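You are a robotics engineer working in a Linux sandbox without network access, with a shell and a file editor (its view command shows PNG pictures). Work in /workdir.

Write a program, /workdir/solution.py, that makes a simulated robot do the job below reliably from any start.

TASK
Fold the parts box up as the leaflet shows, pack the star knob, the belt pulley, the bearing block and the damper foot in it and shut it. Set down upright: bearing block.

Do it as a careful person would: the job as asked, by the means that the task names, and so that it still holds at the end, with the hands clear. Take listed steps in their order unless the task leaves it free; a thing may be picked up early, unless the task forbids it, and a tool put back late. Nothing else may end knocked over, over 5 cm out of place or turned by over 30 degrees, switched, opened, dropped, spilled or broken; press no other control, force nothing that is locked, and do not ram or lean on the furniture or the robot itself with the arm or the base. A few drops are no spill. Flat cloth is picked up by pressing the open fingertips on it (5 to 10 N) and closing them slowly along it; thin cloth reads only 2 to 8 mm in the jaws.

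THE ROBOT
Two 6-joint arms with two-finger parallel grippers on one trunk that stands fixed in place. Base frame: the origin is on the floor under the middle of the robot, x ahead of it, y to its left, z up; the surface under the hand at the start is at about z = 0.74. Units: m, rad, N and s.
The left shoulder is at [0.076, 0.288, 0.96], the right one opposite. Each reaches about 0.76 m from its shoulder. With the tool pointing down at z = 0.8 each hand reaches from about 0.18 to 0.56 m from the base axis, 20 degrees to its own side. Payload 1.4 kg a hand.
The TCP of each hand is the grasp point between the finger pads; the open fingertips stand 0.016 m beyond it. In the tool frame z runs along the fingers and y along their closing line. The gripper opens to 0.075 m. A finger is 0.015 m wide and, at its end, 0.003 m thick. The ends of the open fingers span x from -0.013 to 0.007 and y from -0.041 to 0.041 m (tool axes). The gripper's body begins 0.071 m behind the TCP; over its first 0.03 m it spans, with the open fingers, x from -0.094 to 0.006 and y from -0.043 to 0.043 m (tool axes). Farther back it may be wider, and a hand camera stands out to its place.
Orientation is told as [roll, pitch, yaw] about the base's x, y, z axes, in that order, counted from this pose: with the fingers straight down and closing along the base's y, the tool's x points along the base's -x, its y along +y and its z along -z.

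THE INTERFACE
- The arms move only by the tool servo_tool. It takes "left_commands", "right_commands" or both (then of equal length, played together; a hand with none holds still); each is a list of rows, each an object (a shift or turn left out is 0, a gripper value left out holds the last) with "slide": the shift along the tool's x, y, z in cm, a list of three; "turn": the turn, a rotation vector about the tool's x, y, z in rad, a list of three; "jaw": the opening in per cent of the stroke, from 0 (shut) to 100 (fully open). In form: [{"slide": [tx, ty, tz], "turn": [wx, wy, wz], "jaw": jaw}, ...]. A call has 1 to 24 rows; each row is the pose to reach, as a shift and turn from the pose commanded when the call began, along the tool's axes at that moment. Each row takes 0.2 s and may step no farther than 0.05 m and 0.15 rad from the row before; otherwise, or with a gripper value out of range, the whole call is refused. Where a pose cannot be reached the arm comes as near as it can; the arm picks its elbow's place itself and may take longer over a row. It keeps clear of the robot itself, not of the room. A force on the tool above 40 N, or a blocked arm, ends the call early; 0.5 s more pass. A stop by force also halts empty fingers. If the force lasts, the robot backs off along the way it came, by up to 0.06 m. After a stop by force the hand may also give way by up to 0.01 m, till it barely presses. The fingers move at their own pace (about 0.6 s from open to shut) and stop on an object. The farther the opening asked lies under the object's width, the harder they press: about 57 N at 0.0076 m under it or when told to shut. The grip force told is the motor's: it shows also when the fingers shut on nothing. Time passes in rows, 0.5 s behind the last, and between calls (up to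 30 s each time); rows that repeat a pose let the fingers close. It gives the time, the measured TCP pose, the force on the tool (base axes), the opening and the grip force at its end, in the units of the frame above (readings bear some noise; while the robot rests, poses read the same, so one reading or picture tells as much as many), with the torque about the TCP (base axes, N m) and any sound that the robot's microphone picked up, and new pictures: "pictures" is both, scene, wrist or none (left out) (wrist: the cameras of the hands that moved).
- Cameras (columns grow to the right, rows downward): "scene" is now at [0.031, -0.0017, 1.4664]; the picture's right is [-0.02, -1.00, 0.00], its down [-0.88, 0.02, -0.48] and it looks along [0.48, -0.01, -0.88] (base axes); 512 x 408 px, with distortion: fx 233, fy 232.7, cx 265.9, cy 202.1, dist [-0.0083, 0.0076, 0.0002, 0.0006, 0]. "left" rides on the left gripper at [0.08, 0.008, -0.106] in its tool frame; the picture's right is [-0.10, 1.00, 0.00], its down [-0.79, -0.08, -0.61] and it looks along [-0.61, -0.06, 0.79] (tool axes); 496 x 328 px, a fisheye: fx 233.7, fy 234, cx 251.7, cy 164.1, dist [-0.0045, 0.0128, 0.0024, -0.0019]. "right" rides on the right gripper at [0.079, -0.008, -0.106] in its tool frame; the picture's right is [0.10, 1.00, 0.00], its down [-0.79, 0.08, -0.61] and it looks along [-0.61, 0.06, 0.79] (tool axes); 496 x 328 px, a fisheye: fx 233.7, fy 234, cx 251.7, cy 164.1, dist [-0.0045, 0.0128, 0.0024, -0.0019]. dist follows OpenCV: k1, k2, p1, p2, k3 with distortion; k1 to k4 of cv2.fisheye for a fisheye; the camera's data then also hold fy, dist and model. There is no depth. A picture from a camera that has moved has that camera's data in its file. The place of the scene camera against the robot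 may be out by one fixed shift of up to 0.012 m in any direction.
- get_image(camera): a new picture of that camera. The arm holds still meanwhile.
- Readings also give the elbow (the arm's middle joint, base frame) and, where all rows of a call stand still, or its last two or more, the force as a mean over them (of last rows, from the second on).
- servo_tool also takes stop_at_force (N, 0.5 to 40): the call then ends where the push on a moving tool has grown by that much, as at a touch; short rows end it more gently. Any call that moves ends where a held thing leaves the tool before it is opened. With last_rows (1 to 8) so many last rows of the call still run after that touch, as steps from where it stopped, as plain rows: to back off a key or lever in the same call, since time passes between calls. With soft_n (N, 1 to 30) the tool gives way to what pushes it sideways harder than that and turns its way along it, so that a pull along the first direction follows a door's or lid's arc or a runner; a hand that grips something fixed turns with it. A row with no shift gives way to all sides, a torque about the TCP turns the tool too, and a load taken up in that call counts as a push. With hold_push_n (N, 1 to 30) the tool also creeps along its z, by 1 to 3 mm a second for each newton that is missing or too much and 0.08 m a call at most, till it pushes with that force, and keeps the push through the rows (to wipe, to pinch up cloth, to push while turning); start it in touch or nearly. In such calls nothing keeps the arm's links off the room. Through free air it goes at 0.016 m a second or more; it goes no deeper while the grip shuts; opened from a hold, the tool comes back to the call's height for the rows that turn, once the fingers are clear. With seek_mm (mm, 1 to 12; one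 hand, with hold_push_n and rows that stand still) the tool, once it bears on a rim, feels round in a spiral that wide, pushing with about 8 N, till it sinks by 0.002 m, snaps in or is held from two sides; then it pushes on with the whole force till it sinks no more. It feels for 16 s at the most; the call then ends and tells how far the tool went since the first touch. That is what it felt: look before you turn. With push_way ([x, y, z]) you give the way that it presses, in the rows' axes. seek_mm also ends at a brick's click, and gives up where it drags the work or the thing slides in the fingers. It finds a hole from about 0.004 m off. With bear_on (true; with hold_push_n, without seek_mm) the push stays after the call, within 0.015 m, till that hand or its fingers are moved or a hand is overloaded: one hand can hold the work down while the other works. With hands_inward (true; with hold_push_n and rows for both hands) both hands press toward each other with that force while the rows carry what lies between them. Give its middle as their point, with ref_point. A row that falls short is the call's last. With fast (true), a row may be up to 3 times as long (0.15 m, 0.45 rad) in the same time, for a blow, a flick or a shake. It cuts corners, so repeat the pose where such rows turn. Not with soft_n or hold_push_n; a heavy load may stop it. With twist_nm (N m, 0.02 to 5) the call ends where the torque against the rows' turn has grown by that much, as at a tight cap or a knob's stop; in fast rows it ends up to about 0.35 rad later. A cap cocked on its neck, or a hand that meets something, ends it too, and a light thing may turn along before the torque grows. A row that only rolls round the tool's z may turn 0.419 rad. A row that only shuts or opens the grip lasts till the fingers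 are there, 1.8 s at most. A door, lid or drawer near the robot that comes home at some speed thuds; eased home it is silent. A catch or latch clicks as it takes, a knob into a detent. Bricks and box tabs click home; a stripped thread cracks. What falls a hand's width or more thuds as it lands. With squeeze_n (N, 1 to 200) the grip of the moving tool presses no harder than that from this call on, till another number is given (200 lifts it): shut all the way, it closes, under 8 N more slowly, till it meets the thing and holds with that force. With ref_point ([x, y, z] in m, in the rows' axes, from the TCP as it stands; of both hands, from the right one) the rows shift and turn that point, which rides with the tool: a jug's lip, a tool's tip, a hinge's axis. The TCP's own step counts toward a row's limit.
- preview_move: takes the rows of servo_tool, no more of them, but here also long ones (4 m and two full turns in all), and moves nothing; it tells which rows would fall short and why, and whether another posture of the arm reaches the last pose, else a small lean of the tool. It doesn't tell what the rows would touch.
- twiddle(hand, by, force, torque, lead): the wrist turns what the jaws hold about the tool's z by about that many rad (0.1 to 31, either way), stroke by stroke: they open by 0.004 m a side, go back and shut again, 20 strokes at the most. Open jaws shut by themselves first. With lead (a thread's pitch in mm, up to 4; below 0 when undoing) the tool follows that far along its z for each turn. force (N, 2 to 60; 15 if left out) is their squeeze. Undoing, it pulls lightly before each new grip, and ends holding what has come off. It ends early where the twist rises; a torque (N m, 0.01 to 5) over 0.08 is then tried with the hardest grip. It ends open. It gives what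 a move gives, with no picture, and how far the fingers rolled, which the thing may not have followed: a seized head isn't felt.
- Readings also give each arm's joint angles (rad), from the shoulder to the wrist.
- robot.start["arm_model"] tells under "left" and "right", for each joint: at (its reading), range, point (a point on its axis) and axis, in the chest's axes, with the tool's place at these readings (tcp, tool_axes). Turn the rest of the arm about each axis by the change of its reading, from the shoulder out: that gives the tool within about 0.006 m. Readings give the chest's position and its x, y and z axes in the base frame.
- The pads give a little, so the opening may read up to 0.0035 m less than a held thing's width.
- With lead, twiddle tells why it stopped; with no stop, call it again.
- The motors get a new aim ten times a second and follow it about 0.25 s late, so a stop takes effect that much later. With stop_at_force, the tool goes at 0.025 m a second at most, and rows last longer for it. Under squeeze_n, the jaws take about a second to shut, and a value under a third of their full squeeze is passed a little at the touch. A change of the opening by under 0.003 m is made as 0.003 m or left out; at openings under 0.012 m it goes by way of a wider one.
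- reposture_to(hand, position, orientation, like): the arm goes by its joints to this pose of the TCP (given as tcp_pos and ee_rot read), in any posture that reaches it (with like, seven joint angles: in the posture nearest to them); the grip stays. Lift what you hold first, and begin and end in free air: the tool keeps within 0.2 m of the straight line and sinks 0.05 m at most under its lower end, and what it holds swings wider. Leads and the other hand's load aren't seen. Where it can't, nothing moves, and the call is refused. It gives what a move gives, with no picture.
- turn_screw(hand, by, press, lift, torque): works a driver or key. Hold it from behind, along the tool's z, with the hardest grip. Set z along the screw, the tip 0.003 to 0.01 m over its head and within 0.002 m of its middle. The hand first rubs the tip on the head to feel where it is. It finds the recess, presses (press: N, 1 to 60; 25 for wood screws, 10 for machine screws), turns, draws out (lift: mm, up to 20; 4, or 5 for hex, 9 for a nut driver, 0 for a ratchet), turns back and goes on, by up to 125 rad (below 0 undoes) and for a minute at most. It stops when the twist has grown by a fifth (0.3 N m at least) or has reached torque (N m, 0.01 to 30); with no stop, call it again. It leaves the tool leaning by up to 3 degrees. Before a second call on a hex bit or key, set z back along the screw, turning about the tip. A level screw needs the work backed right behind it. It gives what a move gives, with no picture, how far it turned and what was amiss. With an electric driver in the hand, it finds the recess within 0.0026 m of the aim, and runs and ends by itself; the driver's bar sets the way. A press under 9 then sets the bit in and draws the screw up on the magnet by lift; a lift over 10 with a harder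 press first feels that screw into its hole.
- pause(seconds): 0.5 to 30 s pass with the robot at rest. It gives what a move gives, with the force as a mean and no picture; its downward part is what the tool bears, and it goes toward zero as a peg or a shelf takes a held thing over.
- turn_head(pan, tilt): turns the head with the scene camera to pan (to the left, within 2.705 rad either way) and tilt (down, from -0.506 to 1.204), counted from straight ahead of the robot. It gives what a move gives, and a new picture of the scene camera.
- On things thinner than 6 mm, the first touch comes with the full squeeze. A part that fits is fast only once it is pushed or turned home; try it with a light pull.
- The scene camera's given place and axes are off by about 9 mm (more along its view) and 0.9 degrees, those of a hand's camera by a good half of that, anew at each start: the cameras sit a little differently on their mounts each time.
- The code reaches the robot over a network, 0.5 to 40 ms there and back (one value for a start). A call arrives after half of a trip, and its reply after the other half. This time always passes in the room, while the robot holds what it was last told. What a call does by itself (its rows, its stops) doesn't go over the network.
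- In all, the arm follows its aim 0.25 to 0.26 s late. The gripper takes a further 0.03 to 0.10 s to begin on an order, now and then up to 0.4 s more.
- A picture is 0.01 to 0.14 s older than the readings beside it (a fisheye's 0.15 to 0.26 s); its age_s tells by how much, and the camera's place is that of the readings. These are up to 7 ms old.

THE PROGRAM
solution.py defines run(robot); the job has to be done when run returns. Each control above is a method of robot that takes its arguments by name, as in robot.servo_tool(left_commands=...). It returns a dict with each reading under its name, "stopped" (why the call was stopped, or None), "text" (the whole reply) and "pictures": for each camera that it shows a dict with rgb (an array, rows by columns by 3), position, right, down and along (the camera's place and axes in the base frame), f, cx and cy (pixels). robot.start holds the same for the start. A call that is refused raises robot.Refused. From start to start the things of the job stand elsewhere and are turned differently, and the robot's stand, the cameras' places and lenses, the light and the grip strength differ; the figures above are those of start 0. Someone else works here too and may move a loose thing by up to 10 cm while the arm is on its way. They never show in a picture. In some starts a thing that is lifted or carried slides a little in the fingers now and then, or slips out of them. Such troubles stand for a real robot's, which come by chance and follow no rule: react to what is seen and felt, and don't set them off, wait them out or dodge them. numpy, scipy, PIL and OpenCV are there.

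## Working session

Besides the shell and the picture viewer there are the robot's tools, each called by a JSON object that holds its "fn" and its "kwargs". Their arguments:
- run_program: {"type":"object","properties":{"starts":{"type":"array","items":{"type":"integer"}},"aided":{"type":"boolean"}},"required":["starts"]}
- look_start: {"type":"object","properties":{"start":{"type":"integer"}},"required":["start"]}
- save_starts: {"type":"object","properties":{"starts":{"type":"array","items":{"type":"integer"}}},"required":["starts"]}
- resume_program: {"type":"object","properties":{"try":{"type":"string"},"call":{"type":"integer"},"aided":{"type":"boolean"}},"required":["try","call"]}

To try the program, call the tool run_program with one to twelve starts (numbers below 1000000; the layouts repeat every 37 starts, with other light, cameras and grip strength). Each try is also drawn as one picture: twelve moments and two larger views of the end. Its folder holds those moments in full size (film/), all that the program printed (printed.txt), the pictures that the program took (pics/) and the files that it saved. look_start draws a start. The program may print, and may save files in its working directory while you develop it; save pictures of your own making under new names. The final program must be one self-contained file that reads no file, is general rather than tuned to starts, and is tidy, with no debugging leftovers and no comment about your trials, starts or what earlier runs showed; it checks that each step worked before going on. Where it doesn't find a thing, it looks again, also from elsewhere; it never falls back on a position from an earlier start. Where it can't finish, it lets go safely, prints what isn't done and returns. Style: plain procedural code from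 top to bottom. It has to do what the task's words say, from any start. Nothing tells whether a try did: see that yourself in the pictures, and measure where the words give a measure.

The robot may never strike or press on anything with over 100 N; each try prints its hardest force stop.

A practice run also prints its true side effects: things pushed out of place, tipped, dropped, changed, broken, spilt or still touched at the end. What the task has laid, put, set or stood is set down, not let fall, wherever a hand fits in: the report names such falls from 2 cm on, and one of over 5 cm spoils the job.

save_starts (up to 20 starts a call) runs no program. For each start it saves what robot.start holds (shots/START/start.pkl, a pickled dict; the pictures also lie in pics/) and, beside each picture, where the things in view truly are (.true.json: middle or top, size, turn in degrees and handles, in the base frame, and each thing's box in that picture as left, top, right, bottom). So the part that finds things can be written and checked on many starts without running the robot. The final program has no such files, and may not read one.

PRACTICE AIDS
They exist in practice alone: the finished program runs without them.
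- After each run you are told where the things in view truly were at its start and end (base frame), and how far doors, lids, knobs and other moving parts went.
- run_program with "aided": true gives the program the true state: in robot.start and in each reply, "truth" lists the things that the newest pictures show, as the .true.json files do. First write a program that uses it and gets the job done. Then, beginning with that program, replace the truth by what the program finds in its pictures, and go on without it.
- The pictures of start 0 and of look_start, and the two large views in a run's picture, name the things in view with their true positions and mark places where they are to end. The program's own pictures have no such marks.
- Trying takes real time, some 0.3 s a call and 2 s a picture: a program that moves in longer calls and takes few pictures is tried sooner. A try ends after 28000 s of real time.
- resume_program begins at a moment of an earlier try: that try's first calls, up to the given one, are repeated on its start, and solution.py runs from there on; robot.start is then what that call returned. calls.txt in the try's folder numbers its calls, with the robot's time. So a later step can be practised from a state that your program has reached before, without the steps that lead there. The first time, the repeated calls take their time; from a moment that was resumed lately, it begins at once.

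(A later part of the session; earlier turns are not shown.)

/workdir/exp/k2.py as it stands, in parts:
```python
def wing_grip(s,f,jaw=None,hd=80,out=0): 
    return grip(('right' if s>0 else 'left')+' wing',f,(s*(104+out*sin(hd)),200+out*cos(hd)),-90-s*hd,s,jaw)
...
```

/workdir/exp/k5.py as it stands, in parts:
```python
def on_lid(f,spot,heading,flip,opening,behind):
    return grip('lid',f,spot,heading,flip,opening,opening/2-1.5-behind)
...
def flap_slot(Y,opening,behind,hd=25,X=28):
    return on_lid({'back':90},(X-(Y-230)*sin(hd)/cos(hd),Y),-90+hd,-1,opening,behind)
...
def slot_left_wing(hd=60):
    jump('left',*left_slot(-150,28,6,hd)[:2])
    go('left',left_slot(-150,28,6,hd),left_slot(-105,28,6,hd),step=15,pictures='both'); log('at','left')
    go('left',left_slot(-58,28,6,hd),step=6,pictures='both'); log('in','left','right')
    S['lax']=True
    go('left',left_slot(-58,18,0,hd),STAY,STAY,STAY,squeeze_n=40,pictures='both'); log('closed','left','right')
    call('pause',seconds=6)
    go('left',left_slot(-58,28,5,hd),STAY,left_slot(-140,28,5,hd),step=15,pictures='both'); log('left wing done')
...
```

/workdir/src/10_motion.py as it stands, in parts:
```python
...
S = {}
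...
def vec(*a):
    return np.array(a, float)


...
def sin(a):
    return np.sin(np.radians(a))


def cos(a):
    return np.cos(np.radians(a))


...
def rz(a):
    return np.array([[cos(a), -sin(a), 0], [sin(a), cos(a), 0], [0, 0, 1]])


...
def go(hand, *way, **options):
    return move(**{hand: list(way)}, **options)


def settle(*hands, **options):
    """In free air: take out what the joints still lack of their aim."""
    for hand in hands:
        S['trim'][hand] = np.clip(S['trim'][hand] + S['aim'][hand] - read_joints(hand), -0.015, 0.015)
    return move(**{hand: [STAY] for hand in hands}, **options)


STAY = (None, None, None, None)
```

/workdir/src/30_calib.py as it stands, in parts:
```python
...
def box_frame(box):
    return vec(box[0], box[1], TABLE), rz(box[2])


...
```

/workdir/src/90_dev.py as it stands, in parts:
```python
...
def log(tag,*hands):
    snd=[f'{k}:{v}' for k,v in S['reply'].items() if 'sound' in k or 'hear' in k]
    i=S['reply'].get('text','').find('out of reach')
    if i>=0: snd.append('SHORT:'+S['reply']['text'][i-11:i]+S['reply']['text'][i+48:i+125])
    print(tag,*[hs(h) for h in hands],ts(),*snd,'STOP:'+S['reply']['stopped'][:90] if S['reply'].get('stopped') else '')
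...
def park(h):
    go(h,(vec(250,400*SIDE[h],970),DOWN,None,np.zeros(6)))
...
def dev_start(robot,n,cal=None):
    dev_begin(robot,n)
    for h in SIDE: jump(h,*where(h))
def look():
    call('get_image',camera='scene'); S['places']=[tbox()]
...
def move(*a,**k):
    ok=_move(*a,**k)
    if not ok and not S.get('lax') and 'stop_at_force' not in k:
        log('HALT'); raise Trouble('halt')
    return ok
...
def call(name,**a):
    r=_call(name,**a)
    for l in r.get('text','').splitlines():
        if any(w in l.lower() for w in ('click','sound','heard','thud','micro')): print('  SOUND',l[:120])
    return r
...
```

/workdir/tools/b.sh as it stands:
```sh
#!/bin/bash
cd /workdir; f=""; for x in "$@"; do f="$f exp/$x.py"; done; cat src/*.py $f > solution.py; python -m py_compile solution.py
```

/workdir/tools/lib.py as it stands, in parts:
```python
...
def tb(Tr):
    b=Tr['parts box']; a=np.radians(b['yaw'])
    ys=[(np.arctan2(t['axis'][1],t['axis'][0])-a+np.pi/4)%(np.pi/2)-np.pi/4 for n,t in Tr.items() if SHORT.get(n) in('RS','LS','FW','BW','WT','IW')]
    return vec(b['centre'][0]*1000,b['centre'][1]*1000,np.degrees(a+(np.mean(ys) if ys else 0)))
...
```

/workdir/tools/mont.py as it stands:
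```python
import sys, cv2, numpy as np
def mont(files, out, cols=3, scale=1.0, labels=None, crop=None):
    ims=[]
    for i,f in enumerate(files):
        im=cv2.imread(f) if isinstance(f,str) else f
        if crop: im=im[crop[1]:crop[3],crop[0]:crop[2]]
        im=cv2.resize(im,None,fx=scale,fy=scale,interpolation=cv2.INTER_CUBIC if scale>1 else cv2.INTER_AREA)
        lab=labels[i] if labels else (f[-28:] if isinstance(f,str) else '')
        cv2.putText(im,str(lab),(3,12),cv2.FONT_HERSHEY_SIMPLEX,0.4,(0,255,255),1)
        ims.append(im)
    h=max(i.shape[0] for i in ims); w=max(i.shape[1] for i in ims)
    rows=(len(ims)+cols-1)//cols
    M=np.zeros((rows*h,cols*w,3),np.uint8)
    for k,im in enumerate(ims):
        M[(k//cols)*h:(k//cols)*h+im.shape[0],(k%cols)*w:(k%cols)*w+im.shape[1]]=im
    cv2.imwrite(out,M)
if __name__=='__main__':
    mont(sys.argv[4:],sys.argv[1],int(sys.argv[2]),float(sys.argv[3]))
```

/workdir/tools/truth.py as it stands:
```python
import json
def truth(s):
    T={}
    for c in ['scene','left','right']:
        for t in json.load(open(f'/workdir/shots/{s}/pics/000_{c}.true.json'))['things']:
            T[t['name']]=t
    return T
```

{"fn": "resume_program", "kwargs": {"try": "053_start32", "call": 184, "aided": true}}

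```text
start 32: the program ran to its end; ended at 401 s after 18 calls; force stops 0; side effects: none; picture: runs/054_start32/film.png
truly, at the start (base frame, m): parts box middle [0.428, 0.115, 0.741], turned -88.0 degrees; star knob middle [0.292, -0.097, 0.756], turned -109.0 degrees; parts box inside top [0.43, 0.115, 0.743], turned -88.0 degrees; belt pulley middle [0.269, -0.165, 0.755], turned -109.0 degrees; bearing block middle [0.385, -0.129, 0.758], turned -19.0 degrees; damper foot middle [0.362, -0.197, 0.756], turned -109.0 degrees; order tray middle [0.328, -0.147, 0.747], turned -109.0 degrees; parts box wall top middle [0.31, 0.111, 0.741], turned to -0.0 degrees (shut 90.0, open 0.0); parts box front wall middle [0.335, 0.112, 0.741], turned to -0.0 degrees (shut 90.0, open 0.0); parts box inner wall middle [0.285, 0.111, 0.741], turned to 0.0 degrees (shut 90.0, open 0.0); parts box right front ear middle [0.336, 0.004, 0.741], turned to -0.0 degrees (shut 90.0, open 0.0); parts box left front ear middle [0.33, 0.22, 0.741], turned to -0.0 degrees (shut 90.0, open 0.0); parts box right side middle [0.431, 0.007, 0.741], turned to 0.0 degrees (shut 90.0, open 0.0); parts box left side middle [0.425, 0.223, 0.741], turned to 0.0 degrees (shut 90.0, open 0.0); parts box back wall middle [0.521, 0.117, 0.741], turned to -0.0 degrees (shut 90.0, open 0.0); parts box right back ear middle [0.523, 0.009, 0.741], turned to 0.0 degrees (shut 90.0, open 0.0)
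truly, at the end (base frame, m): parts box middle [0.259, 0.112, 0.741], turned -71.0 degrees; star knob middle [0.292, -0.097, 0.756], turned -109.0 degrees; parts box inside top [0.261, 0.112, 0.743], turned -71.0 degrees; belt pulley middle [0.269, -0.165, 0.755], turned -109.0 degrees; bearing block middle [0.385, -0.129, 0.758], turned -19.0 degrees; damper foot middle [0.362, -0.197, 0.756], turned -109.0 degrees; blue t-shirt middle [0.388, -0.399, 0.777], its own corners (two of the hem, then the upper outer ends) [[0.364, -0.428, 0.745], [0.375, -0.369, 0.745], [0.358, -0.31, 0.745], [0.434, -0.445, 0.745]], the middle of its top edge [0.402, -0.372, 0.804], 19% lying open; shirt basket middle [0.38, -0.39, 0.77], turned -90.0 degrees; parts box left lid wing middle [0.373, 0.236, 0.826], turned to 90.3 degrees (shut 90.0, open 0.0); folded blue t-shirt middle [0.355, 0.545, 0.771], turned -89.0 degrees; folded blue t-shirt middle [0.365, 0.549, 0.75], turned -91.0 degrees; parts box left side middle [0.232, 0.193, 0.763], turned to 91.7 degrees (shut 90.0, open 0.0); parts box left back ear middle [0.305, 0.192, 0.762], turned to 87.7 degrees (shut 90.0, open 0.0); parts box lid flap middle [0.442, 0.173, 0.865], turned to 104.0 degrees (shut 90.0, open 0.0); parts box lid middle [0.407, 0.161, 0.812], turned to 0.4 degrees (shut 90.0, open 0.0); parts box left front ear middle [0.175, 0.146, 0.762], turned to 89.6 degrees (shut 90.0, open 0.0)
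truly, parts that move: parts box wall top turns from 90 (shut) to 0 (open) degrees: -0 at the start, -0 to 89.1 on the way, 89.1 at the end; parts box front wall turns from 90 (shut) to 0 (open) degrees: -0 at the start, -0 to 89.3 on the way, 89.3 at the end; parts box inner wall turns from 90 (shut) to 0 (open) degrees: 0 at the start, 0 to 90 on the way, 90 at the end; parts box right front ear turns from 90 (shut) to 0 (open) degrees: -0 at the start, -0 to -0 on the way, -0 at the end; parts box left front ear turns from 90 (shut) to 0 (open) degrees: -0 at the start, -0 to 89.6 on the way, 89.6 at the end; parts box right side turns from 90 (shut) to 0 (open) degrees: 0 at the start, 0 to 89.9 on the way, 89.9 at the end; parts box left side turns from 90 (shut) to 0 (open) degrees: 0 at the start, 0 to 91.8 on the way, 91.7 at the end; parts box back wall turns from 90 (shut) to 0 (open) degrees: -0 at the start, -0 to 80.4 on the way, 65.1 at the end
at r e[0.  0.9 0.4] F[0 0 0] g0 l e[-0.5 -0.5  0.5] F[-1 -2  0] g7 [366 91 -87 z745 t2] RS90 LS92 RBE89 LBE89 WT89 BW80 LID10 FL172 LW90 RW1 
60 r e[0.8 5.1 3.3] F[ 3  5 -2] g0 l e[ 4.  -7.2  2.3] F[-4 -6  1] g7 [356 86 -89 z746 t3] RS90 LS92 RBE89 LBE89 WT89 BW80 LID9 FL172 LW90 RW51 
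110 r e[ 8.6  9.  -3.3] F[9 0 2] g0 l e[ -8.6 -12.6  -1.4] F[-9 -4 -1] g7 [347 107 -87 z744 t1] RS90 LS92 RBE89 LBE89 WT89 BW78 LID9 FL172 LW90 RW58 
152 r e[12.3 10.9 -5.4] F[10 -3  0] g0 l e[-13.4 -14.9  -2.4] F[-7  3  2] g7 [344 114 -86 z744 t2] RS90 LS92 RBE89 LBE89 WT89 BW78 LID9 FL172 LW90 RW65 
off [357 90 -88 z745 t2] RS90 LS92 RBE89 LBE89 WT89 BW79 LID10 FL172 LW90 RW36 
done [356 95 -87 z742 t1] RS90 LS92 RBE88 LBE89 WT89 BW65 LID5 FL156 LW90 RW36 SHORT:
left hand row 1 (row 1: joint 4 at its end (1 is at the shoulder); short by 0.01 m and  
end [259 112 -71] LS92 LFE90 LBE88 FL104 LW90
```

```bash
cd /workdir; cat tools/layouts.py; cat tools/lib.py; cat tools/plot.py | head -40; python tools/layouts.py | tail -40
```

```text
exec(open('/workdir/tools/lib.py').read())
from truth import truth
ims=[]
for s in range(37):
    st=pickle.load(open(f'shots/{s}/start.pkl','rb')); pic=st['pictures']['scene']; Tr=truth(s)
    k=3.6; xs=np.arange(800,60,-k); ys=np.arange(620,-380,-k)
    Y,X=np.meshgrid(ys,xs); im=sample(pic['rgb'],project(pic,camera_of(pic),np.stack([X,Y,0*X+740],-1)))[...,::-1].copy()
    px=lambda p:(np.stack([(620-p[...,1])/k,(800-p[...,0])/k],-1)).astype(np.int32)
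    c,B=box_frame(tb(Tr))
    for n,(_,_,_,o) in PANELS.items(): cv2.polylines(im,[px(np.c_[o,np.zeros(len(o))]@B.T+c)],True,(0,0,255),1)
    if 'order tray' in Tr:
        t=Tr['order tray']; cv2.polylines(im,[px(np.array([[75,100,0],[-75,100,0],[-75,-100,0],[75,-100,0]])@rz(t['yaw']).T+vec(*t['centre'])*1000)],True,(0,255,0),1)
    for sy in (1,-1): cv2.circle(im,tuple(px(vec(60,300*sy))),int(520/k),(255,255,0),1)
    cv2.putText(im,str(s),(3,14),0,.5,(0,255,255),2); ims.append(im)
ims+=[ims[0]*0]*5
cv2.imwrite('v/a.png',np.vstack([np.hstack(ims[i*7:i*7+7]) for i in range(6)]))
import glob as _g, sys, pickle, time
sys.path.insert(0,'/workdir/tools')
for _f in sorted(_g.glob('/workdir/src/*.py')): exec(compile(open(_f).read(),_f,'exec'))
from mont import mont
def tb(Tr):
    b=Tr['parts box']; a=np.radians(b['yaw'])
    ys=[(np.arctan2(t['axis'][1],t['axis'][0])-a+np.pi/4)%(np.pi/2)-np.pi/4 for n,t in Tr.items() if SHORT.get(n) in('RS','LS','FW','BW','WT','IW')]
    return vec(b['centre'][0]*1000,b['centre'][1]*1000,np.degrees(a+(np.mean(ys) if ys else 0)))
def draw(pic,cam,folds,k=2,col=(0,255,0),im=None):
    if im is None: im=cv2.resize(pic['rgb'][...,::-1],None,fx=k,fy=k,interpolation=cv2.INTER_CUBIC)
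    ids,m,d=visible_marks(folds,cam[0])
    for mm,dd,h in zip(m,d,MARKS[4][ids]):
        a,b=(project(pic,cam,np.array([mm-dd*h*.4,mm+dd*h*.4]))+.5)*k-.5
        cv2.line(im,tuple((a*16).astype(int)),tuple((b*16).astype(int)),col,1,cv2.LINE_AA,4)
    return im
import numpy as np, cv2
def panel(x,y,c=None,title='',w=260,h=200,line=False):
    im=np.full((h,w,3),255,np.uint8); x=np.asarray(x,float); y=np.asarray(y,float)
    x0,x1,y0,y1=x.min(),x.max()+1e-9,y.min(),y.max()+1e-9
    X=lambda v:int(10+(v-x0)/(x1-x0)*(w-20)); Y=lambda v:int(h-18-(v-y0)/(y1-y0)*(h-40))
    if x0<0<x1: cv2.line(im,(X(0),20),(X(0),h-15),(200,200,200))
    if y0<0<y1: cv2.line(im,(0,Y(0)),(w,Y(0)),(200,200,200))
    cols=[(200,0,0),(0,0,220),(0,150,0),(0,0,0),(200,0,200)]
    for i in range(len(x)):
        cv2.circle(im,(X(x[i]),Y(y[i])),2,cols[int(c[i])%5] if c is not None else cols[0],-1)
        if line and i: cv2.line(im,(X(x[i-1]),Y(y[i-1])),(X(x[i]),Y(y[i])),(150,150,150))
    cv2.putText(im,title,(4,12),0,.4,(0,0,0)); cv2.putText(im,f'x {x0:.2f}..{x1:.2f} y {y0:.2f}..{y1:.2f}',(4,h-4),0,.38,(0,0,0))
    cv2.rectangle(im,(0,0),(w-1,h-1),(0,0,0)); return im
def grid(rows,path='/workdir/v/a.png'):
    cv2.imwrite(path,np.vstack([np.hstack(r) for r in rows]))
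```

View /workdir/v/a.png

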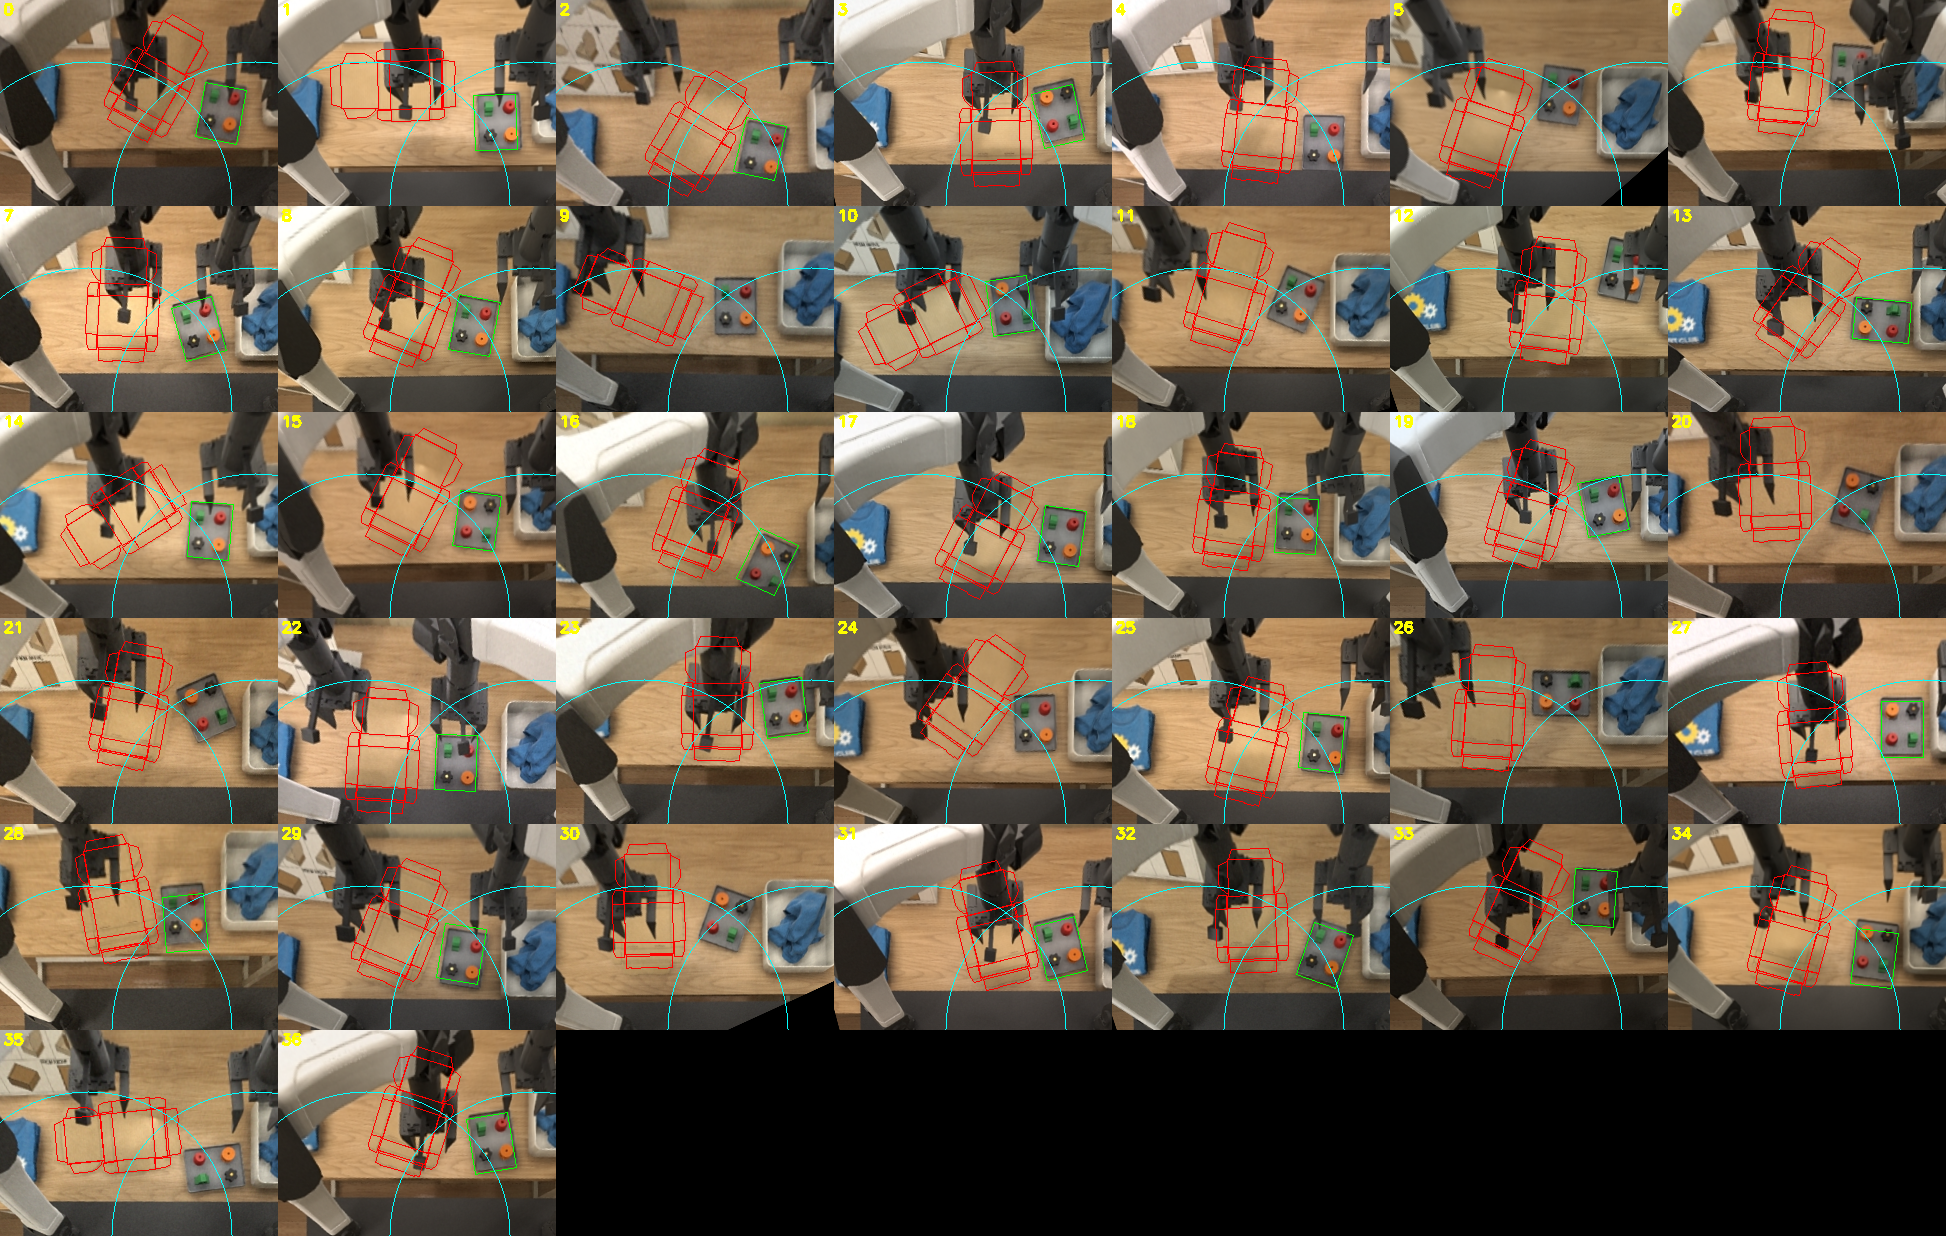

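```bash
cd /workdir; cat > tools/lay2.py <<'E'
exec(open('/workdir/tools/lib.py').read())
from truth import truth
out=[]
for s in range(37):
    Tr=truth(s); b=tb(Tr); t=Tr.get('order tray')
    if t is None: out.append(f'{s}: no tray'); continue
    c=np.array([[75,100,0],[-75,100,0],[-75,-100,0],[75,-100,0]])@rz(t['yaw']).T+vec(*t['centre'])*1000
    out.append(f"{s}: box({b[0]:.0f},{b[1]:.0f},{b[2]:.0f}) tray({t['centre'][0]*1000:.0f},{t['centre'][1]*1000:.0f},{t['yaw']:.0f}) ymax{c[:,1].max():.0f}")
for i in range(0,37,3): print(' | '.join(out[i:i+3]))
E
python tools/lay2.py
```

```text
0: box(470,82,-119) tray(392,-176,-101) ymax-83 | 1: box(495,146,1) tray(359,-162,-88) ymax-84 | 2: box(272,135,-121) tray(263,-116,-103) ymax-20
3: box(294,37,-89) tray(380,-188,103) ymax-92 | 4: no tray | 5: no tray
6: no tray | 7: box(404,179,-92) tray(356,-96,-74) ymax4 | 8: box(399,154,-111) tray(369,-87,-101) ymax6
9: no tray | 10: box(412,248,26) tray(441,-14,98) ymax74 | 11: no tray
12: no tray | 13: box(420,145,-126) tray(388,-152,175) ymax-46 | 14: box(453,130,33) tray(373,-137,-95) ymax-54
15: box(460,160,-116) tray(408,-96,82) ymax-8 | 16: box(382,118,-110) tray(260,-141,65) ymax-31 | 17: box(307,92,-118) tray(354,-201,-98) ymax-113
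18: box(400,189,-98) tray(390,-44,-93) ymax36 | 19: box(413,128,-106) tray(460,-149,-79) ymax-56 | 20: no tray
21: no tray | 22: box(263,244,-93) tray(279,-21,-92) ymax57 | 23: box(450,38,-91) tray(476,-202,-82) ymax-114
24: no tray | 25: box(300,133,-104) tray(352,-135,-96) ymax-50 | 26: no tray
27: box(356,91,-85) tray(398,-223,90) ymax-148 | 28: box(473,194,-80) tray(442,-47,-85) ymax36 | 29: box(390,199,-111) tray(333,-41,-99) ymax49
30: no tray | 31: box(378,31,-76) tray(352,-197,-76) ymax-100 | 32: box(428,115,-88) tray(328,-147,-109) ymax-44
33: box(462,176,-115) tray(534,-116,-94) ymax-34 | 34: box(360,185,-105) tray(316,-123,83) ymax-36 | 35: no tray
36: box(451,141,-108) tray(391,-149,-81) ymax-59
```

```bash
cd /workdir
cat > exp/k6.py <<'E'
def countered(hold,work):
    F=work[3][:3]
    return (*hold[:3],-np.r_[F,work[3][3:]+np.cross(work[0]-hold[0],F)])
def right_slot(X,opening,behind,hd=70,Y=195):
    return on_lid({'back':90},(X,Y+(X-50)*cos(hd)/sin(hd)),-90-hd,1,opening,behind)
def right_wing(top=90,hd=72):
    f=lambda a:{'back':90,'right wing':a}
    L=(*flap_slot(226,6,0)[:2],0,np.zeros(6))
    move(left=[L],right=[wing_grip(1,f(a),0,hd) for a in np.linspace(0,top,8)]+[STAY],step=15); log('swung','left','right')
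    call('pause',seconds=3)
    go('right',wing_grip(1,f(50),0,hd),wing_grip(1,f(50),20,hd),STAY,wing_grip(1,f(50),20,hd,45),step=15); log('free','left')
    go('right',right_slot(150,26,6),right_slot(125,26,6),step=20); settle('left','right',pictures='both'); log('at','left','right')
    def pushed(p,F): return (*p[:3],np.r_[box_frame(S['places'][-1])[1]@vec(-F,0,0),0,0,0])
    for ws in ([pushed(right_slot(108,26,6),0),pushed(right_slot(95,26,6),6),pushed(right_slot(80,26,6),6)],[pushed(right_slot(70,26,6),3),pushed(right_slot(58,26,6),2),right_slot(58,26,6)]):
        move(left=[countered(L,w) for w in ws],right=ws,step=6,pictures='both'); log('in','left','right')
    go('right',right_slot(58,18,0),STAY,STAY,STAY,squeeze_n=40); log('closed','left','right')
    f={'back':90}
    go('left',on_lid(f,(28,226),-65,-1,56,3),STAY,on_lid(f,(-5,300),-65,-1,56,3),step=15,pictures='both'); log('left off')
    park('left')
    go('right',right_slot(58,56,3),STAY,right_slot(150,56,3),step=15,pictures='both'); log('done')
    park('right'); look(); log('end')
def run(robot):
    dev_start(robot,32); S['places']=[vec(372,96,-89)]
    S['jaw']['right']=S['jaw']['left']=0; S['lax']=True
    right_wing()
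E
tools/b.sh k0 k2 k5 k6
```

```text
(no output)
```

{"fn": "resume_program", "kwargs": {"try": "053_start32", "call": 184, "aided": true}}

```text
start 32: the program ran to its end; ended at 399 s after 15 calls; force stops 0; side effects: none; picture: runs/055_start32/film.png
truly, at the start (base frame, m): parts box middle [0.428, 0.115, 0.741], turned -88.0 degrees; star knob middle [0.292, -0.097, 0.756], turned -109.0 degrees; parts box inside top [0.43, 0.115, 0.743], turned -88.0 degrees; belt pulley middle [0.269, -0.165, 0.755], turned -109.0 degrees; bearing block middle [0.385, -0.129, 0.758], turned -19.0 degrees; damper foot middle [0.362, -0.197, 0.756], turned -109.0 degrees; order tray middle [0.328, -0.147, 0.747], turned -109.0 degrees; parts box wall top middle [0.31, 0.111, 0.741], turned to -0.0 degrees (shut 90.0, open 0.0); parts box front wall middle [0.335, 0.112, 0.741], turned to -0.0 degrees (shut 90.0, open 0.0); parts box inner wall middle [0.285, 0.111, 0.741], turned to 0.0 degrees (shut 90.0, open 0.0); parts box right front ear middle [0.336, 0.004, 0.741], turned to -0.0 degrees (shut 90.0, open 0.0); parts box left front ear middle [0.33, 0.22, 0.741], turned to -0.0 degrees (shut 90.0, open 0.0); parts box right side middle [0.431, 0.007, 0.741], turned to 0.0 degrees (shut 90.0, open 0.0); parts box left side middle [0.425, 0.223, 0.741], turned to 0.0 degrees (shut 90.0, open 0.0); parts box back wall middle [0.521, 0.117, 0.741], turned to -0.0 degrees (shut 90.0, open 0.0); parts box right back ear middle [0.523, 0.009, 0.741], turned to 0.0 degrees (shut 90.0, open 0.0)
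truly, at the end (base frame, m): parts box middle [0.259, 0.167, 0.741], turned -102.0 degrees; star knob middle [0.292, -0.097, 0.756], turned -109.0 degrees; parts box inside top [0.26, 0.167, 0.743], turned -102.0 degrees; belt pulley middle [0.269, -0.165, 0.755], turned -109.0 degrees; bearing block middle [0.385, -0.129, 0.758], turned -19.0 degrees; damper foot middle [0.362, -0.197, 0.756], turned -109.0 degrees; blue t-shirt middle [0.388, -0.399, 0.777], its own corners (two of the hem, then the upper outer ends) [[0.364, -0.428, 0.745], [0.375, -0.369, 0.745], [0.358, -0.31, 0.745], [0.434, -0.445, 0.745]], the middle of its top edge [0.402, -0.372, 0.804], 19% lying open; shirt basket middle [0.38, -0.39, 0.77], turned -90.0 degrees; parts box left side middle [0.277, 0.251, 0.763], turned to 91.7 degrees (shut 90.0, open 0.0); folded blue t-shirt middle [0.355, 0.545, 0.771], turned -89.0 degrees; parts box left lid wing middle [0.408, 0.218, 0.834], turned to 90.3 degrees (shut 90.0, open 0.0); folded blue t-shirt middle [0.365, 0.549, 0.75], turned -91.0 degrees; parts box wall top middle [0.192, 0.182, 0.785], turned to 89.1 degrees (shut 90.0, open 0.0); parts box left back ear middle [0.339, 0.212, 0.762], turned to 87.7 degrees (shut 90.0, open 0.0); parts box inner wall middle [0.195, 0.181, 0.763], turned to 90.0 degrees (shut 90.0, open 0.0); parts box front wall middle [0.188, 0.182, 0.763], turned to 89.3 degrees (shut 90.0, open 0.0)
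truly, parts that move: parts box wall top turns from 90 (shut) to 0 (open) degrees: -0 at the start, -0 to 89.1 on the way, 89.1 at the end; parts box front wall turns from 90 (shut) to 0 (open) degrees: -0 at the start, -0 to 89.3 on the way, 89.3 at the end; parts box inner wall turns from 90 (shut) to 0 (open) degrees: 0 at the start, 0 to 90 on the way, 90 at the end; parts box right front ear turns from 90 (shut) to 0 (open) degrees: -0 at the start, -0 to -0 on the way, -0 at the end; parts box left front ear turns from 90 (shut) to 0 (open) degrees: -0 at the start, -0 to -0 on the way, -0 at the end; parts box right side turns from 90 (shut) to 0 (open) degrees: 0 at the start, 0 to 89.9 on the way, 89.9 at the end; parts box left side turns from 90 (shut) to 0 (open) degrees: 0 at the start, 0 to 91.8 on the way, 91.7 at the end; parts box back wall turns from 90 (shut) to 0 (open) degrees: -0 at the start, -0 to 80.5 on the way, 40.8 at the end
swung l e[-4.   1.4 -0.6] F[-2  2  0] g7 r e[ 1.9 -0.6 -1.9] F[ 3 -3  2] g2 [368 98 -87 z744 t1] RS90 RBE89 LBE89 WT89 IW90 BW80 LID10 FL172 LW90 RW90 
free l e[-2.3  0.1 -0.4] F[0 0 0] g7 [368 95 -87 z744 t1] RS90 LS92 RBE89 LBE89 WT89 BW80 LID10 FL172 LW90 RW50 
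at l e[-0.9 -0.4 -0.2] F[0 1 0] g7 r e[ 0.3 -0.2 -1. ] F[ 0 -3  1] g26 [367 92 -87 z745 t2] RS90 LS92 RBE89 LBE89 WT89 BW80 LID10 FL172 LW90 RW50 
in l e[-11.  -12.8  -2.3] F[-10  -1   0] g7 r e[ 5.4  8.7 -1.4] F[13  0  4] g26 [348 113 -87 z744 t1] RS90 LS92 RBE89 LBE89 WT89 BW79 LID9 FL172 LW90 RW50 
in l e[-28.9  -9.9  -3.6] F[-14  -5  -1] g7 r e[ 7.1 12.5  1.1] F[14  2  8] g26 [338 137 -85 z750 t5] RS90 LS92 RBE88 LBE88 WT89 BW62 LID27 FL172 LW90 RW50 
closed l e[-29.3  -9.4  -3.5] F[-14  -3   0] g7 r e[ 7.  12.   1.1] F[11  4  5] g18 [338 138 -85 z750 t6] RS90 LS92 RBE88 LBE88 WT89 BW61 LID28 FL172 LW90 RW50 
left off [283 156 -95] RS90 RBE86 LBE88 WT89 BW50 LID12 FL104 LW90 RW50 
done [259 167 -102] RS90 LS92 RBE86 BW41 LID10 FL104 LW90 RW50 
end [259 167 -102] LS92 LBE88 FW89 WT89 IW90 LW90
```

```bash
cd /workdir
python - <<'E'
s=open('exp/k6.py').read()
s=s.replace("top=90,hd=72","top=126,hd=72").replace("call('pause',seconds=3)","call('pause',seconds=6)").replace("f(50)","f(72)")
s=s.replace("go('right',wing_grip(1,f(72),0,hd),","go('right',wing_grip(1,f(100),0,hd),wing_grip(1,f(72),0,hd),")
s=s.replace("go('right',right_slot(150,26,6),right_slot(125,26,6),step=20)","go('right',right_slot(150,28,5),right_slot(115,28,5),step=20)")
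s=s.replace("[pushed(right_slot(108,26,6),0),pushed(right_slot(95,26,6),6),pushed(right_slot(80,26,6),6)],[pushed(right_slot(70,26,6),3),pushed(right_slot(58,26,6),2),right_slot(58,26,6)]","[pushed(right_slot(108,28,5),0),pushed(right_slot(98,28,5),5),pushed(right_slot(85,28,5),5)],[pushed(right_slot(70,28,5),4),pushed(right_slot(58,28,5),2),right_slot(58,28,5)]")
s=s.replace("""    f={'back':90}
""","""    f={'back':90}
    call('pause',seconds=3)
""")
open('exp/k6.py','w').write(s)
E
tools/b.sh k0 k2 k5 k6
```

```text
(no output)
```

{"fn": "resume_program", "kwargs": {"try": "053_start32", "call": 184, "aided": true}}

```text
start 32: the program ran to its end; ended at 409 s after 16 calls; force stops 0; side effects: none; picture: runs/056_start32/film.png
truly, at the start (base frame, m): parts box middle [0.428, 0.115, 0.741], turned -88.0 degrees; star knob middle [0.292, -0.097, 0.756], turned -109.0 degrees; parts box inside top [0.43, 0.115, 0.743], turned -88.0 degrees; belt pulley middle [0.269, -0.165, 0.755], turned -109.0 degrees; bearing block middle [0.385, -0.129, 0.758], turned -19.0 degrees; damper foot middle [0.362, -0.197, 0.756], turned -109.0 degrees; order tray middle [0.328, -0.147, 0.747], turned -109.0 degrees; parts box wall top middle [0.31, 0.111, 0.741], turned to -0.0 degrees (shut 90.0, open 0.0); parts box front wall middle [0.335, 0.112, 0.741], turned to -0.0 degrees (shut 90.0, open 0.0); parts box inner wall middle [0.285, 0.111, 0.741], turned to 0.0 degrees (shut 90.0, open 0.0); parts box right front ear middle [0.336, 0.004, 0.741], turned to -0.0 degrees (shut 90.0, open 0.0); parts box left front ear middle [0.33, 0.22, 0.741], turned to -0.0 degrees (shut 90.0, open 0.0); parts box right side middle [0.431, 0.007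, 0.741], turned to 0.0 degrees (shut 90.0, open 0.0); parts box left side middle [0.425, 0.223, 0.741], turned to 0.0 degrees (shut 90.0, open 0.0); parts box back wall middle [0.521, 0.117, 0.741], turned to -0.0 degrees (shut 90.0, open 0.0); parts box right back ear middle [0.523, 0.009, 0.741], turned to 0.0 degrees (shut 90.0, open 0.0)
truly, at the end (base frame, m): parts box middle [0.271, 0.175, 0.741], turned -98.0 degrees; star knob middle [0.292, -0.097, 0.756], turned -109.0 degrees; parts box inside top [0.273, 0.174, 0.743], turned -98.0 degrees; belt pulley middle [0.269, -0.165, 0.755], turned -109.0 degrees; bearing block middle [0.385, -0.129, 0.758], turned -19.0 degrees; damper foot middle [0.362, -0.197, 0.756], turned -109.0 degrees; blue t-shirt middle [0.388, -0.399, 0.777], its own corners (two of the hem, then the upper outer ends) [[0.364, -0.428, 0.745], [0.375, -0.369, 0.745], [0.358, -0.31, 0.745], [0.434, -0.445, 0.745]], the middle of its top edge [0.402, -0.372, 0.804], 19% lying open; shirt basket middle [0.38, -0.39, 0.77], turned -90.0 degrees; parts box left side middle [0.283, 0.26, 0.763], turned to 91.7 degrees (shut 90.0, open 0.0); folded blue t-shirt middle [0.355, 0.545, 0.771], turned -89.0 degrees; parts box wall top middle [0.204, 0.184, 0.785], turned to 89.1 degrees (shut 90.0, open 0.0); parts box left lid wing middle [0.429, 0.235, 0.826], turned to 90.3 degrees (shut 90.0, open 0.0); folded blue t-shirt middle [0.365, 0.549, 0.75], turned -91.0 degrees; parts box left back ear middle [0.349, 0.226, 0.762], turned to 87.7 degrees (shut 90.0, open 0.0); parts box inner wall middle [0.207, 0.184, 0.763], turned to 90.0 degrees (shut 90.0, open 0.0); parts box front wall middle [0.2, 0.185, 0.763], turned to 89.3 degrees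 (shut 90.0, open 0.0)
truly, parts that move: parts box wall top turns from 90 (shut) to 0 (open) degrees: -0 at the start, -0 to 89.1 on the way, 89.1 at the end; parts box front wall turns from 90 (shut) to 0 (open) degrees: -0 at the start, -0 to 89.3 on the way, 89.3 at the end; parts box inner wall turns from 90 (shut) to 0 (open) degrees: 0 at the start, 0 to 90 on the way, 90 at the end; parts box right front ear turns from 90 (shut) to 0 (open) degrees: -0 at the start, -0 to -0 on the way, -0 at the end; parts box left front ear turns from 90 (shut) to 0 (open) degrees: -0 at the start, -0 to -0 on the way, -0 at the end; parts box right side turns from 90 (shut) to 0 (open) degrees: 0 at the start, 0 to 89.9 on the way, 89.9 at the end; parts box left side turns from 90 (shut) to 0 (open) degrees: 0 at the start, 0 to 91.8 on the way, 91.7 at the end; parts box back wall turns from 90 (shut) to 0 (open) degrees: -0 at the start, -0 to 80.8 on the way, 39.8 at the end
swung l e[-5.3  4.3  0.9] F[-8 11  6] g8 r e[-1.5 -0.1  0.5] F[ 12 -12  -6] g3 [380 110 -94 z745 t2] RS90 RBE89 LBE89 WT89 IW90 BW81 LID10 FL172 LW90 RW118 
free l e[-1.4  1.8  1.2] F[-1 -2 -1] g7 [370 97 -87 z745 t2] RS90 RBE89 LBE89 WT89 IW90 BW80 LID8 FL172 LW90 RW68 
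at l e[-0.4 -0.4  0. ] F[0 1 2] g7 r e[-0.   0.5 -0.4] F[ 1 -2  1] g26 [367 94 -87 z744 t2] RS90 LS92 RBE89 LBE89 WT89 BW80 LID8 FL172 LW90 RW68 
in l e[ 1.9 -0.4 -1.3] F[-1  4  1] g7 r e[-2.8 -2.3  1.4] F[ 3 -1  2] g26 [367 93 -87 z743 t1] RS90 LS92 RBE89 LBE89 WT89 BW80 LID10 FL172 LW90 RW133 
in l e[-9.7  0.8 -1.9] F[-10   1   1] g7 r e[ 0.8 -0.4  4.9] F[13 -3  3] g27 [366 108 -85 z744 t1] RS90 RBE89 LBE89 WT89 IW90 BW80 LID9 FL172 LW90 RW135 
closed l e[-10.8  -1.6  -2.3] F[-12   2   0] g7 r e[0.1 0.7 4.9] F[11  0  2] g19 [365 109 -86 z743 t1] RS90 LS92 RBE89 LBE89 WT89 BW81 LID9 FL172 LW90 RW151 
left off [271 175 -98] RS90 LS92 RBE86 LBE88 BW40 LID0 FL104 LW90 RW88 STOP:stopped in row 5 (right hand): the held thing left the tool; the commanded pose is now the
done [271 175 -98] RS90 LS92 RBE86 WT89 BW40 LID0 FL104 RW88 
end [271 175 -98] LS92 LBE88 FW89 WT89 IW90 LW90
```

```bash
cd /workdir
tail -2 runs/056_start32/calls.txt; tools/b.sh k0 k4
```

```text
199 408.6 s servo_tool
200 408.6 s get_image
```

{"fn": "resume_program", "kwargs": {"try": "056_start32", "call": 200, "aided": true}}

```text
start 32: the program crashed; ended at 414 s after 6 calls; force stops 0; side effects: none; picture: runs/057_start32/film.png
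truly, at the start (base frame, m): parts box middle [0.428, 0.115, 0.741], turned -88.0 degrees; star knob middle [0.292, -0.097, 0.756], turned -109.0 degrees; parts box inside top [0.43, 0.115, 0.743], turned -88.0 degrees; belt pulley middle [0.269, -0.165, 0.755], turned -109.0 degrees; bearing block middle [0.385, -0.129, 0.758], turned -19.0 degrees; damper foot middle [0.362, -0.197, 0.756], turned -109.0 degrees; order tray middle [0.328, -0.147, 0.747], turned -109.0 degrees; parts box wall top middle [0.31, 0.111, 0.741], turned to -0.0 degrees (shut 90.0, open 0.0); parts box front wall middle [0.335, 0.112, 0.741], turned to -0.0 degrees (shut 90.0, open 0.0); parts box inner wall middle [0.285, 0.111, 0.741], turned to 0.0 degrees (shut 90.0, open 0.0); parts box right front ear middle [0.336, 0.004, 0.741], turned to -0.0 degrees (shut 90.0, open 0.0); parts box left front ear middle [0.33, 0.22, 0.741], turned to -0.0 degrees (shut 90.0, open 0.0); parts box right side middle [0.431, 0.007, 0.741], turned to 0.0 degrees (shut 90.0, open 0.0); parts box left side middle [0.425, 0.223, 0.741], turned to 0.0 degrees (shut 90.0, open 0.0); parts box back wall middle [0.521, 0.117, 0.741], turned to -0.0 degrees (shut 90.0, open 0.0); parts box right back ear middle [0.523, 0.009, 0.741], turned to 0.0 degrees (shut 90.0, open 0.0)
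truly, at the end (base frame, m): parts box middle [0.271, 0.175, 0.741], turned -98.0 degrees; star knob middle [0.292, -0.097, 0.756], turned -109.0 degrees; parts box inside top [0.273, 0.174, 0.743], turned -98.0 degrees; belt pulley middle [0.269, -0.165, 0.755], turned -109.0 degrees; bearing block middle [0.385, -0.129, 0.758], turned -19.0 degrees; damper foot middle [0.362, -0.197, 0.756], turned -109.0 degrees; parts box left side middle [0.283, 0.26, 0.763], turned to 91.7 degrees (shut 90.0, open 0.0); parts box left front ear middle [0.212, 0.242, 0.762], turned to 89.6 degrees (shut 90.0, open 0.0); parts box inner wall middle [0.207, 0.184, 0.763], turned to 90.0 degrees (shut 90.0, open 0.0); parts box wall top middle [0.204, 0.184, 0.785], turned to 89.1 degrees (shut 90.0, open 0.0); parts box left back ear middle [0.349, 0.226, 0.762], turned to 87.7 degrees (shut 90.0, open 0.0); parts box front wall middle [0.2, 0.185, 0.763], turned to 89.3 degrees (shut 90.0, open 0.0); parts box back wall middle [0.359, 0.162, 0.755], turned to 39.8 degrees (shut 90.0, open 0.0); parts box right side middle [0.259, 0.089, 0.763], turned to 89.9 degrees (shut 90.0, open 0.0); parts box right back ear middle [0.332, 0.103, 0.763], turned to 85.5 degrees (shut 90.0, open 0.0); parts box left lid wing middle [0.429, 0.235, 0.826], turned to 90.3 degrees (shut 90.0, open 0.0)
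truly, parts that move: parts box wall top turns from 90 (shut) to 0 (open) degrees: -0 at the start, -0 to 89.1 on the way, 89.1 at the end; parts box front wall turns from 90 (shut) to 0 (open) degrees: -0 at the start, -0 to 89.3 on the way, 89.3 at the end; parts box inner wall turns from 90 (shut) to 0 (open) degrees: 0 at the start, 0 to 90 on the way, 90 at the end; parts box right front ear turns from 90 (shut) to 0 (open) degrees: -0 at the start, -0 to -0 on the way, -0 at the end; parts box left front ear turns from 90 (shut) to 0 (open) degrees: -0 at the start, -0 to 89.6 on the way, 89.6 at the end; parts box right side turns from 90 (shut) to 0 (open) degrees: 0 at the start, 0 to 89.9 on the way, 89.9 at the end; parts box left side turns from 90 (shut) to 0 (open) degrees: 0 at the start, 0 to 91.8 on the way, 91.7 at the end; parts box back wall turns from 90 (shut) to 0 (open) degrees: -0 at the start, -0 to 80.8 on the way, 39.8 at the end
HALT [271 175 -98] RS90 LS92 LFE90 RBE86 LBE88 FW89 WT89 IW90 BW40 LW90 SHORT:
left hand row 7 (row 7: the arm would meet the robot's body; short by 0.005 m and 0.0 r 
Traceback (most recent call last):
  File "solution.py", line 696, in run
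    at=side_grip('left',-20,10); take('left',at); S['places']=[vec(420,90,-90)]; go('left',at(),STAY,step=15); leave('left',at); look()
                                 ~~~~^^^^^^^^^^^
  File "solution.py", line 668, in take
    via(h,at(80,26)); go(h,at(60,26),at(0,26),step=15)
                      ~~^^^^^^^^^^^^^^^^^^^^^^^^^^^^^^
  File "solution.py", line 216, in go
    return move(**{hand: list(way)}, **options)
  File "solution.py", line 653, in move
    log('HALT'); raise Trouble('halt')
                 ^^^^^^^^^^^^^^^^^^^^^
<run_path>.Trouble: halt
```

```bash
cd /workdir; sed -i "s/at=side_grip('left',-20,10)/at=side_grip('left',0,-12)/" exp/k4.py; tools/b.sh k0 k4
```

```text
(no output)
```

{"fn": "resume_program", "kwargs": {"try": "056_start32", "call": 200, "aided": true}}

```text
start 32: the program ran to its end; ended at 462 s after 33 calls; force stops 0; side effects: order box lid is still touched; picture: runs/058_start32/film.png
truly, at the start (base frame, m): parts box middle [0.428, 0.115, 0.741], turned -88.0 degrees; star knob middle [0.292, -0.097, 0.756], turned -109.0 degrees; parts box inside top [0.43, 0.115, 0.743], turned -88.0 degrees; belt pulley middle [0.269, -0.165, 0.755], turned -109.0 degrees; bearing block middle [0.385, -0.129, 0.758], turned -19.0 degrees; damper foot middle [0.362, -0.197, 0.756], turned -109.0 degrees; order tray middle [0.328, -0.147, 0.747], turned -109.0 degrees; parts box wall top middle [0.31, 0.111, 0.741], turned to -0.0 degrees (shut 90.0, open 0.0); parts box front wall middle [0.335, 0.112, 0.741], turned to -0.0 degrees (shut 90.0, open 0.0); parts box inner wall middle [0.285, 0.111, 0.741], turned to 0.0 degrees (shut 90.0, open 0.0); parts box right front ear middle [0.336, 0.004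, 0.741], turned to -0.0 degrees (shut 90.0, open 0.0); parts box left front ear middle [0.33, 0.22, 0.741], turned to -0.0 degrees (shut 90.0, open 0.0); parts box right side middle [0.431, 0.007, 0.741], turned to 0.0 degrees (shut 90.0, open 0.0); parts box left side middle [0.425, 0.223, 0.741], turned to 0.0 degrees (shut 90.0, open 0.0); parts box back wall middle [0.521, 0.117, 0.741], turned to -0.0 degrees (shut 90.0, open 0.0); parts box right back ear middle [0.523, 0.009, 0.741], turned to 0.0 degrees (shut 90.0, open 0.0)
truly, at the end (base frame, m): parts box middle [0.421, 0.094, 0.741], turned -91.0 degrees; star knob middle [0.292, -0.097, 0.756], turned -109.0 degrees; parts box inside top [0.423, 0.094, 0.743], turned -91.0 degrees; belt pulley middle [0.269, -0.165, 0.755], turned -109.0 degrees; bearing block middle [0.385, -0.129, 0.758], turned -19.0 degrees; damper foot middle [0.362, -0.197, 0.756], turned -109.0 degrees; parts box lid flap middle [0.388, 0.095, 0.849], turned to 103.4 degrees (shut 90.0, open 0.0); parts box wall top middle [0.352, 0.096, 0.785], turned to 89.0 degrees (shut 90.0, open 0.0); parts box lid middle [0.448, 0.094, 0.824], turned to 63.2 degrees (shut 90.0, open 0.0); parts box front wall middle [0.349, 0.096, 0.763], turned to 89.3 degrees (shut 90.0, open 0.0); parts box right lid wing middle [0.434, 0.012, 0.813], turned to 88.3 degrees (shut 90.0, open 0.0); parts box right front ear middle [0.351, 0.036, 0.763], turned to 89.5 degrees (shut 90.0, open 0.0); parts box left lid wing middle [0.437, 0.176, 0.813], turned to 90.2 degrees (shut 90.0, open 0.0); parts box right side middle [0.419, 0.008, 0.763], turned to 89.8 degrees (shut 90.0, open 0.0); parts box left side middle [0.423, 0.18, 0.763], turned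 to 91.5 degrees (shut 90.0, open 0.0); parts box right back ear middle [0.489, 0.031, 0.763], turned to 88.8 degrees (shut 90.0, open 0.0)
truly, parts that move: parts box wall top turns from 90 (shut) to 0 (open) degrees: -0 at the start, -0 to 89.1 on the way, 89 at the end; parts box front wall turns from 90 (shut) to 0 (open) degrees: -0 at the start, -0 to 90.6 on the way, 89.3 at the end; parts box inner wall turns from 90 (shut) to 0 (open) degrees: 0 at the start, 0 to 90 on the way, 90 at the end; parts box right front ear turns from 90 (shut) to 0 (open) degrees: -0 at the start, -0 to 90 on the way, 89.5 at the end; parts box left front ear turns from 90 (shut) to 0 (open) degrees: -0 at the start, -0 to -0 on the way, -0 at the end; parts box right side turns from 90 (shut) to 0 (open) degrees: 0 at the start, 0 to 89.9 on the way, 89.8 at the end; parts box left side turns from 90 (shut) to 0 (open) degrees: 0 at the start, 0 to 91.7 on the way, 91.5 at the end; parts box back wall turns from 90 (shut) to 0 (open) degrees: -0 at the start, -0 to 90.6 on the way, 90.6 at the end
hold l e[-2.7 -4.6 -4.1] F[-1 -2 20] g0 [421 99 -88] RS90 LS92 RBE85 LBE87 FW91 WT89 IW90 BW39 LW90 
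85 r e[ 1.7 -0.7 -2.3] F[-1  4 -3] g0 [421 100 -87 z742 t1] RS90 LS92 RBE89 FW91 WT89 IW90 BW81 LID6 FL104 RW88 
120 r e[ 0.7  0.1 -1.1] F[0 5 1] g0 [421 100 -88 z742 t1] RS90 LS92 RFE90 FW90 WT89 IW90 LID28 FL104 LW90 RW88 
145 r e[ 0.9 -1.2 -1.9] F[-1  4  0] g0 [421 100 -88] RS90 LS92 RFE90 RBE90 FW90 WT89 BW91 LID55 FL104 LW90 RW88 
154 r e[ 0.4 -0.8 -0.9] F[-1  3  1] g0 [421 100 -88] RS90 LS92 RFE90 RBE90 FW90 WT89 BW91 LID63 FL104 LW90 RW88 
159 r e[ 1.1 -0.1 -1. ] F[ 1 -2  0] g0 [422 100 -88] RS90 LS92 RFE90 RBE90 FW90 WT89 BW91 LID68 FL104 LW90 RW88 
off l e[ 0.1  0.6 -0.1] F[ 1  1 -1] g0 [423 98 -88] RS90 LS92 RFE90 RBE90 FW89 WT89 BW91 LID68 FL104 LW90 RW88 
tuck l e[-0.8 -1.1 -1.1] F[ 0 -2  1] g0 [423 98 -88] RS90 LS92 RFE90 RBE90 FW89 WT89 BW91 LID68 FL104 LW90 RW88 
166 r e[ 2.8 -2.5 -4.3] F[0 0 2] g0 l e[-1.1 -2.  -1.6] F[ 0 -2  1] g0 [423 96 -90] RS90 LS92 RFE90 RBE90 FW89 WT89 BW91 LID77 FL104 LW90 RW88 
170 r e[ 3.3 -2.6 -5.5] F[ 0 -1  1] g0 l e[-1.2 -2.3 -1.8] F[-1 -2  0] g0 [423 95 -91] RS90 LS92 RFE90 RBE90 FW89 WT89 BW91 LID82 FL103 LW90 RW88 
5 r e[ 4.9 -3.2 -6.3] F[-1  0  2] g0 [422 93 -91] RS90 RFE90 RBE90 FW89 WT89 BW91 LID90 FL103 LW90 RW88 
10 r e[  8.5  -5.4 -12.8] F[1 1 4] g0 [420 90 -90] RS90 RFE90 RBE90 FW89 WT89 BW91 LID93 FL104 LW90 RW88 
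20 r e[  9.7  -7.  -15.5] F[ 2  3 13] g0 [420 90 -90] RS90 RFE90 RBE90 FW89 WT89 BW91 LID93 FL104 LW90 RW88 
off r e[-0.8  0.   0.9] F[-1  0 -2] g0 [421 94 -91] RS90 LS92 RFE90 RBE89 FW89 WT89 LID63 FL103 LW90 RW88
```

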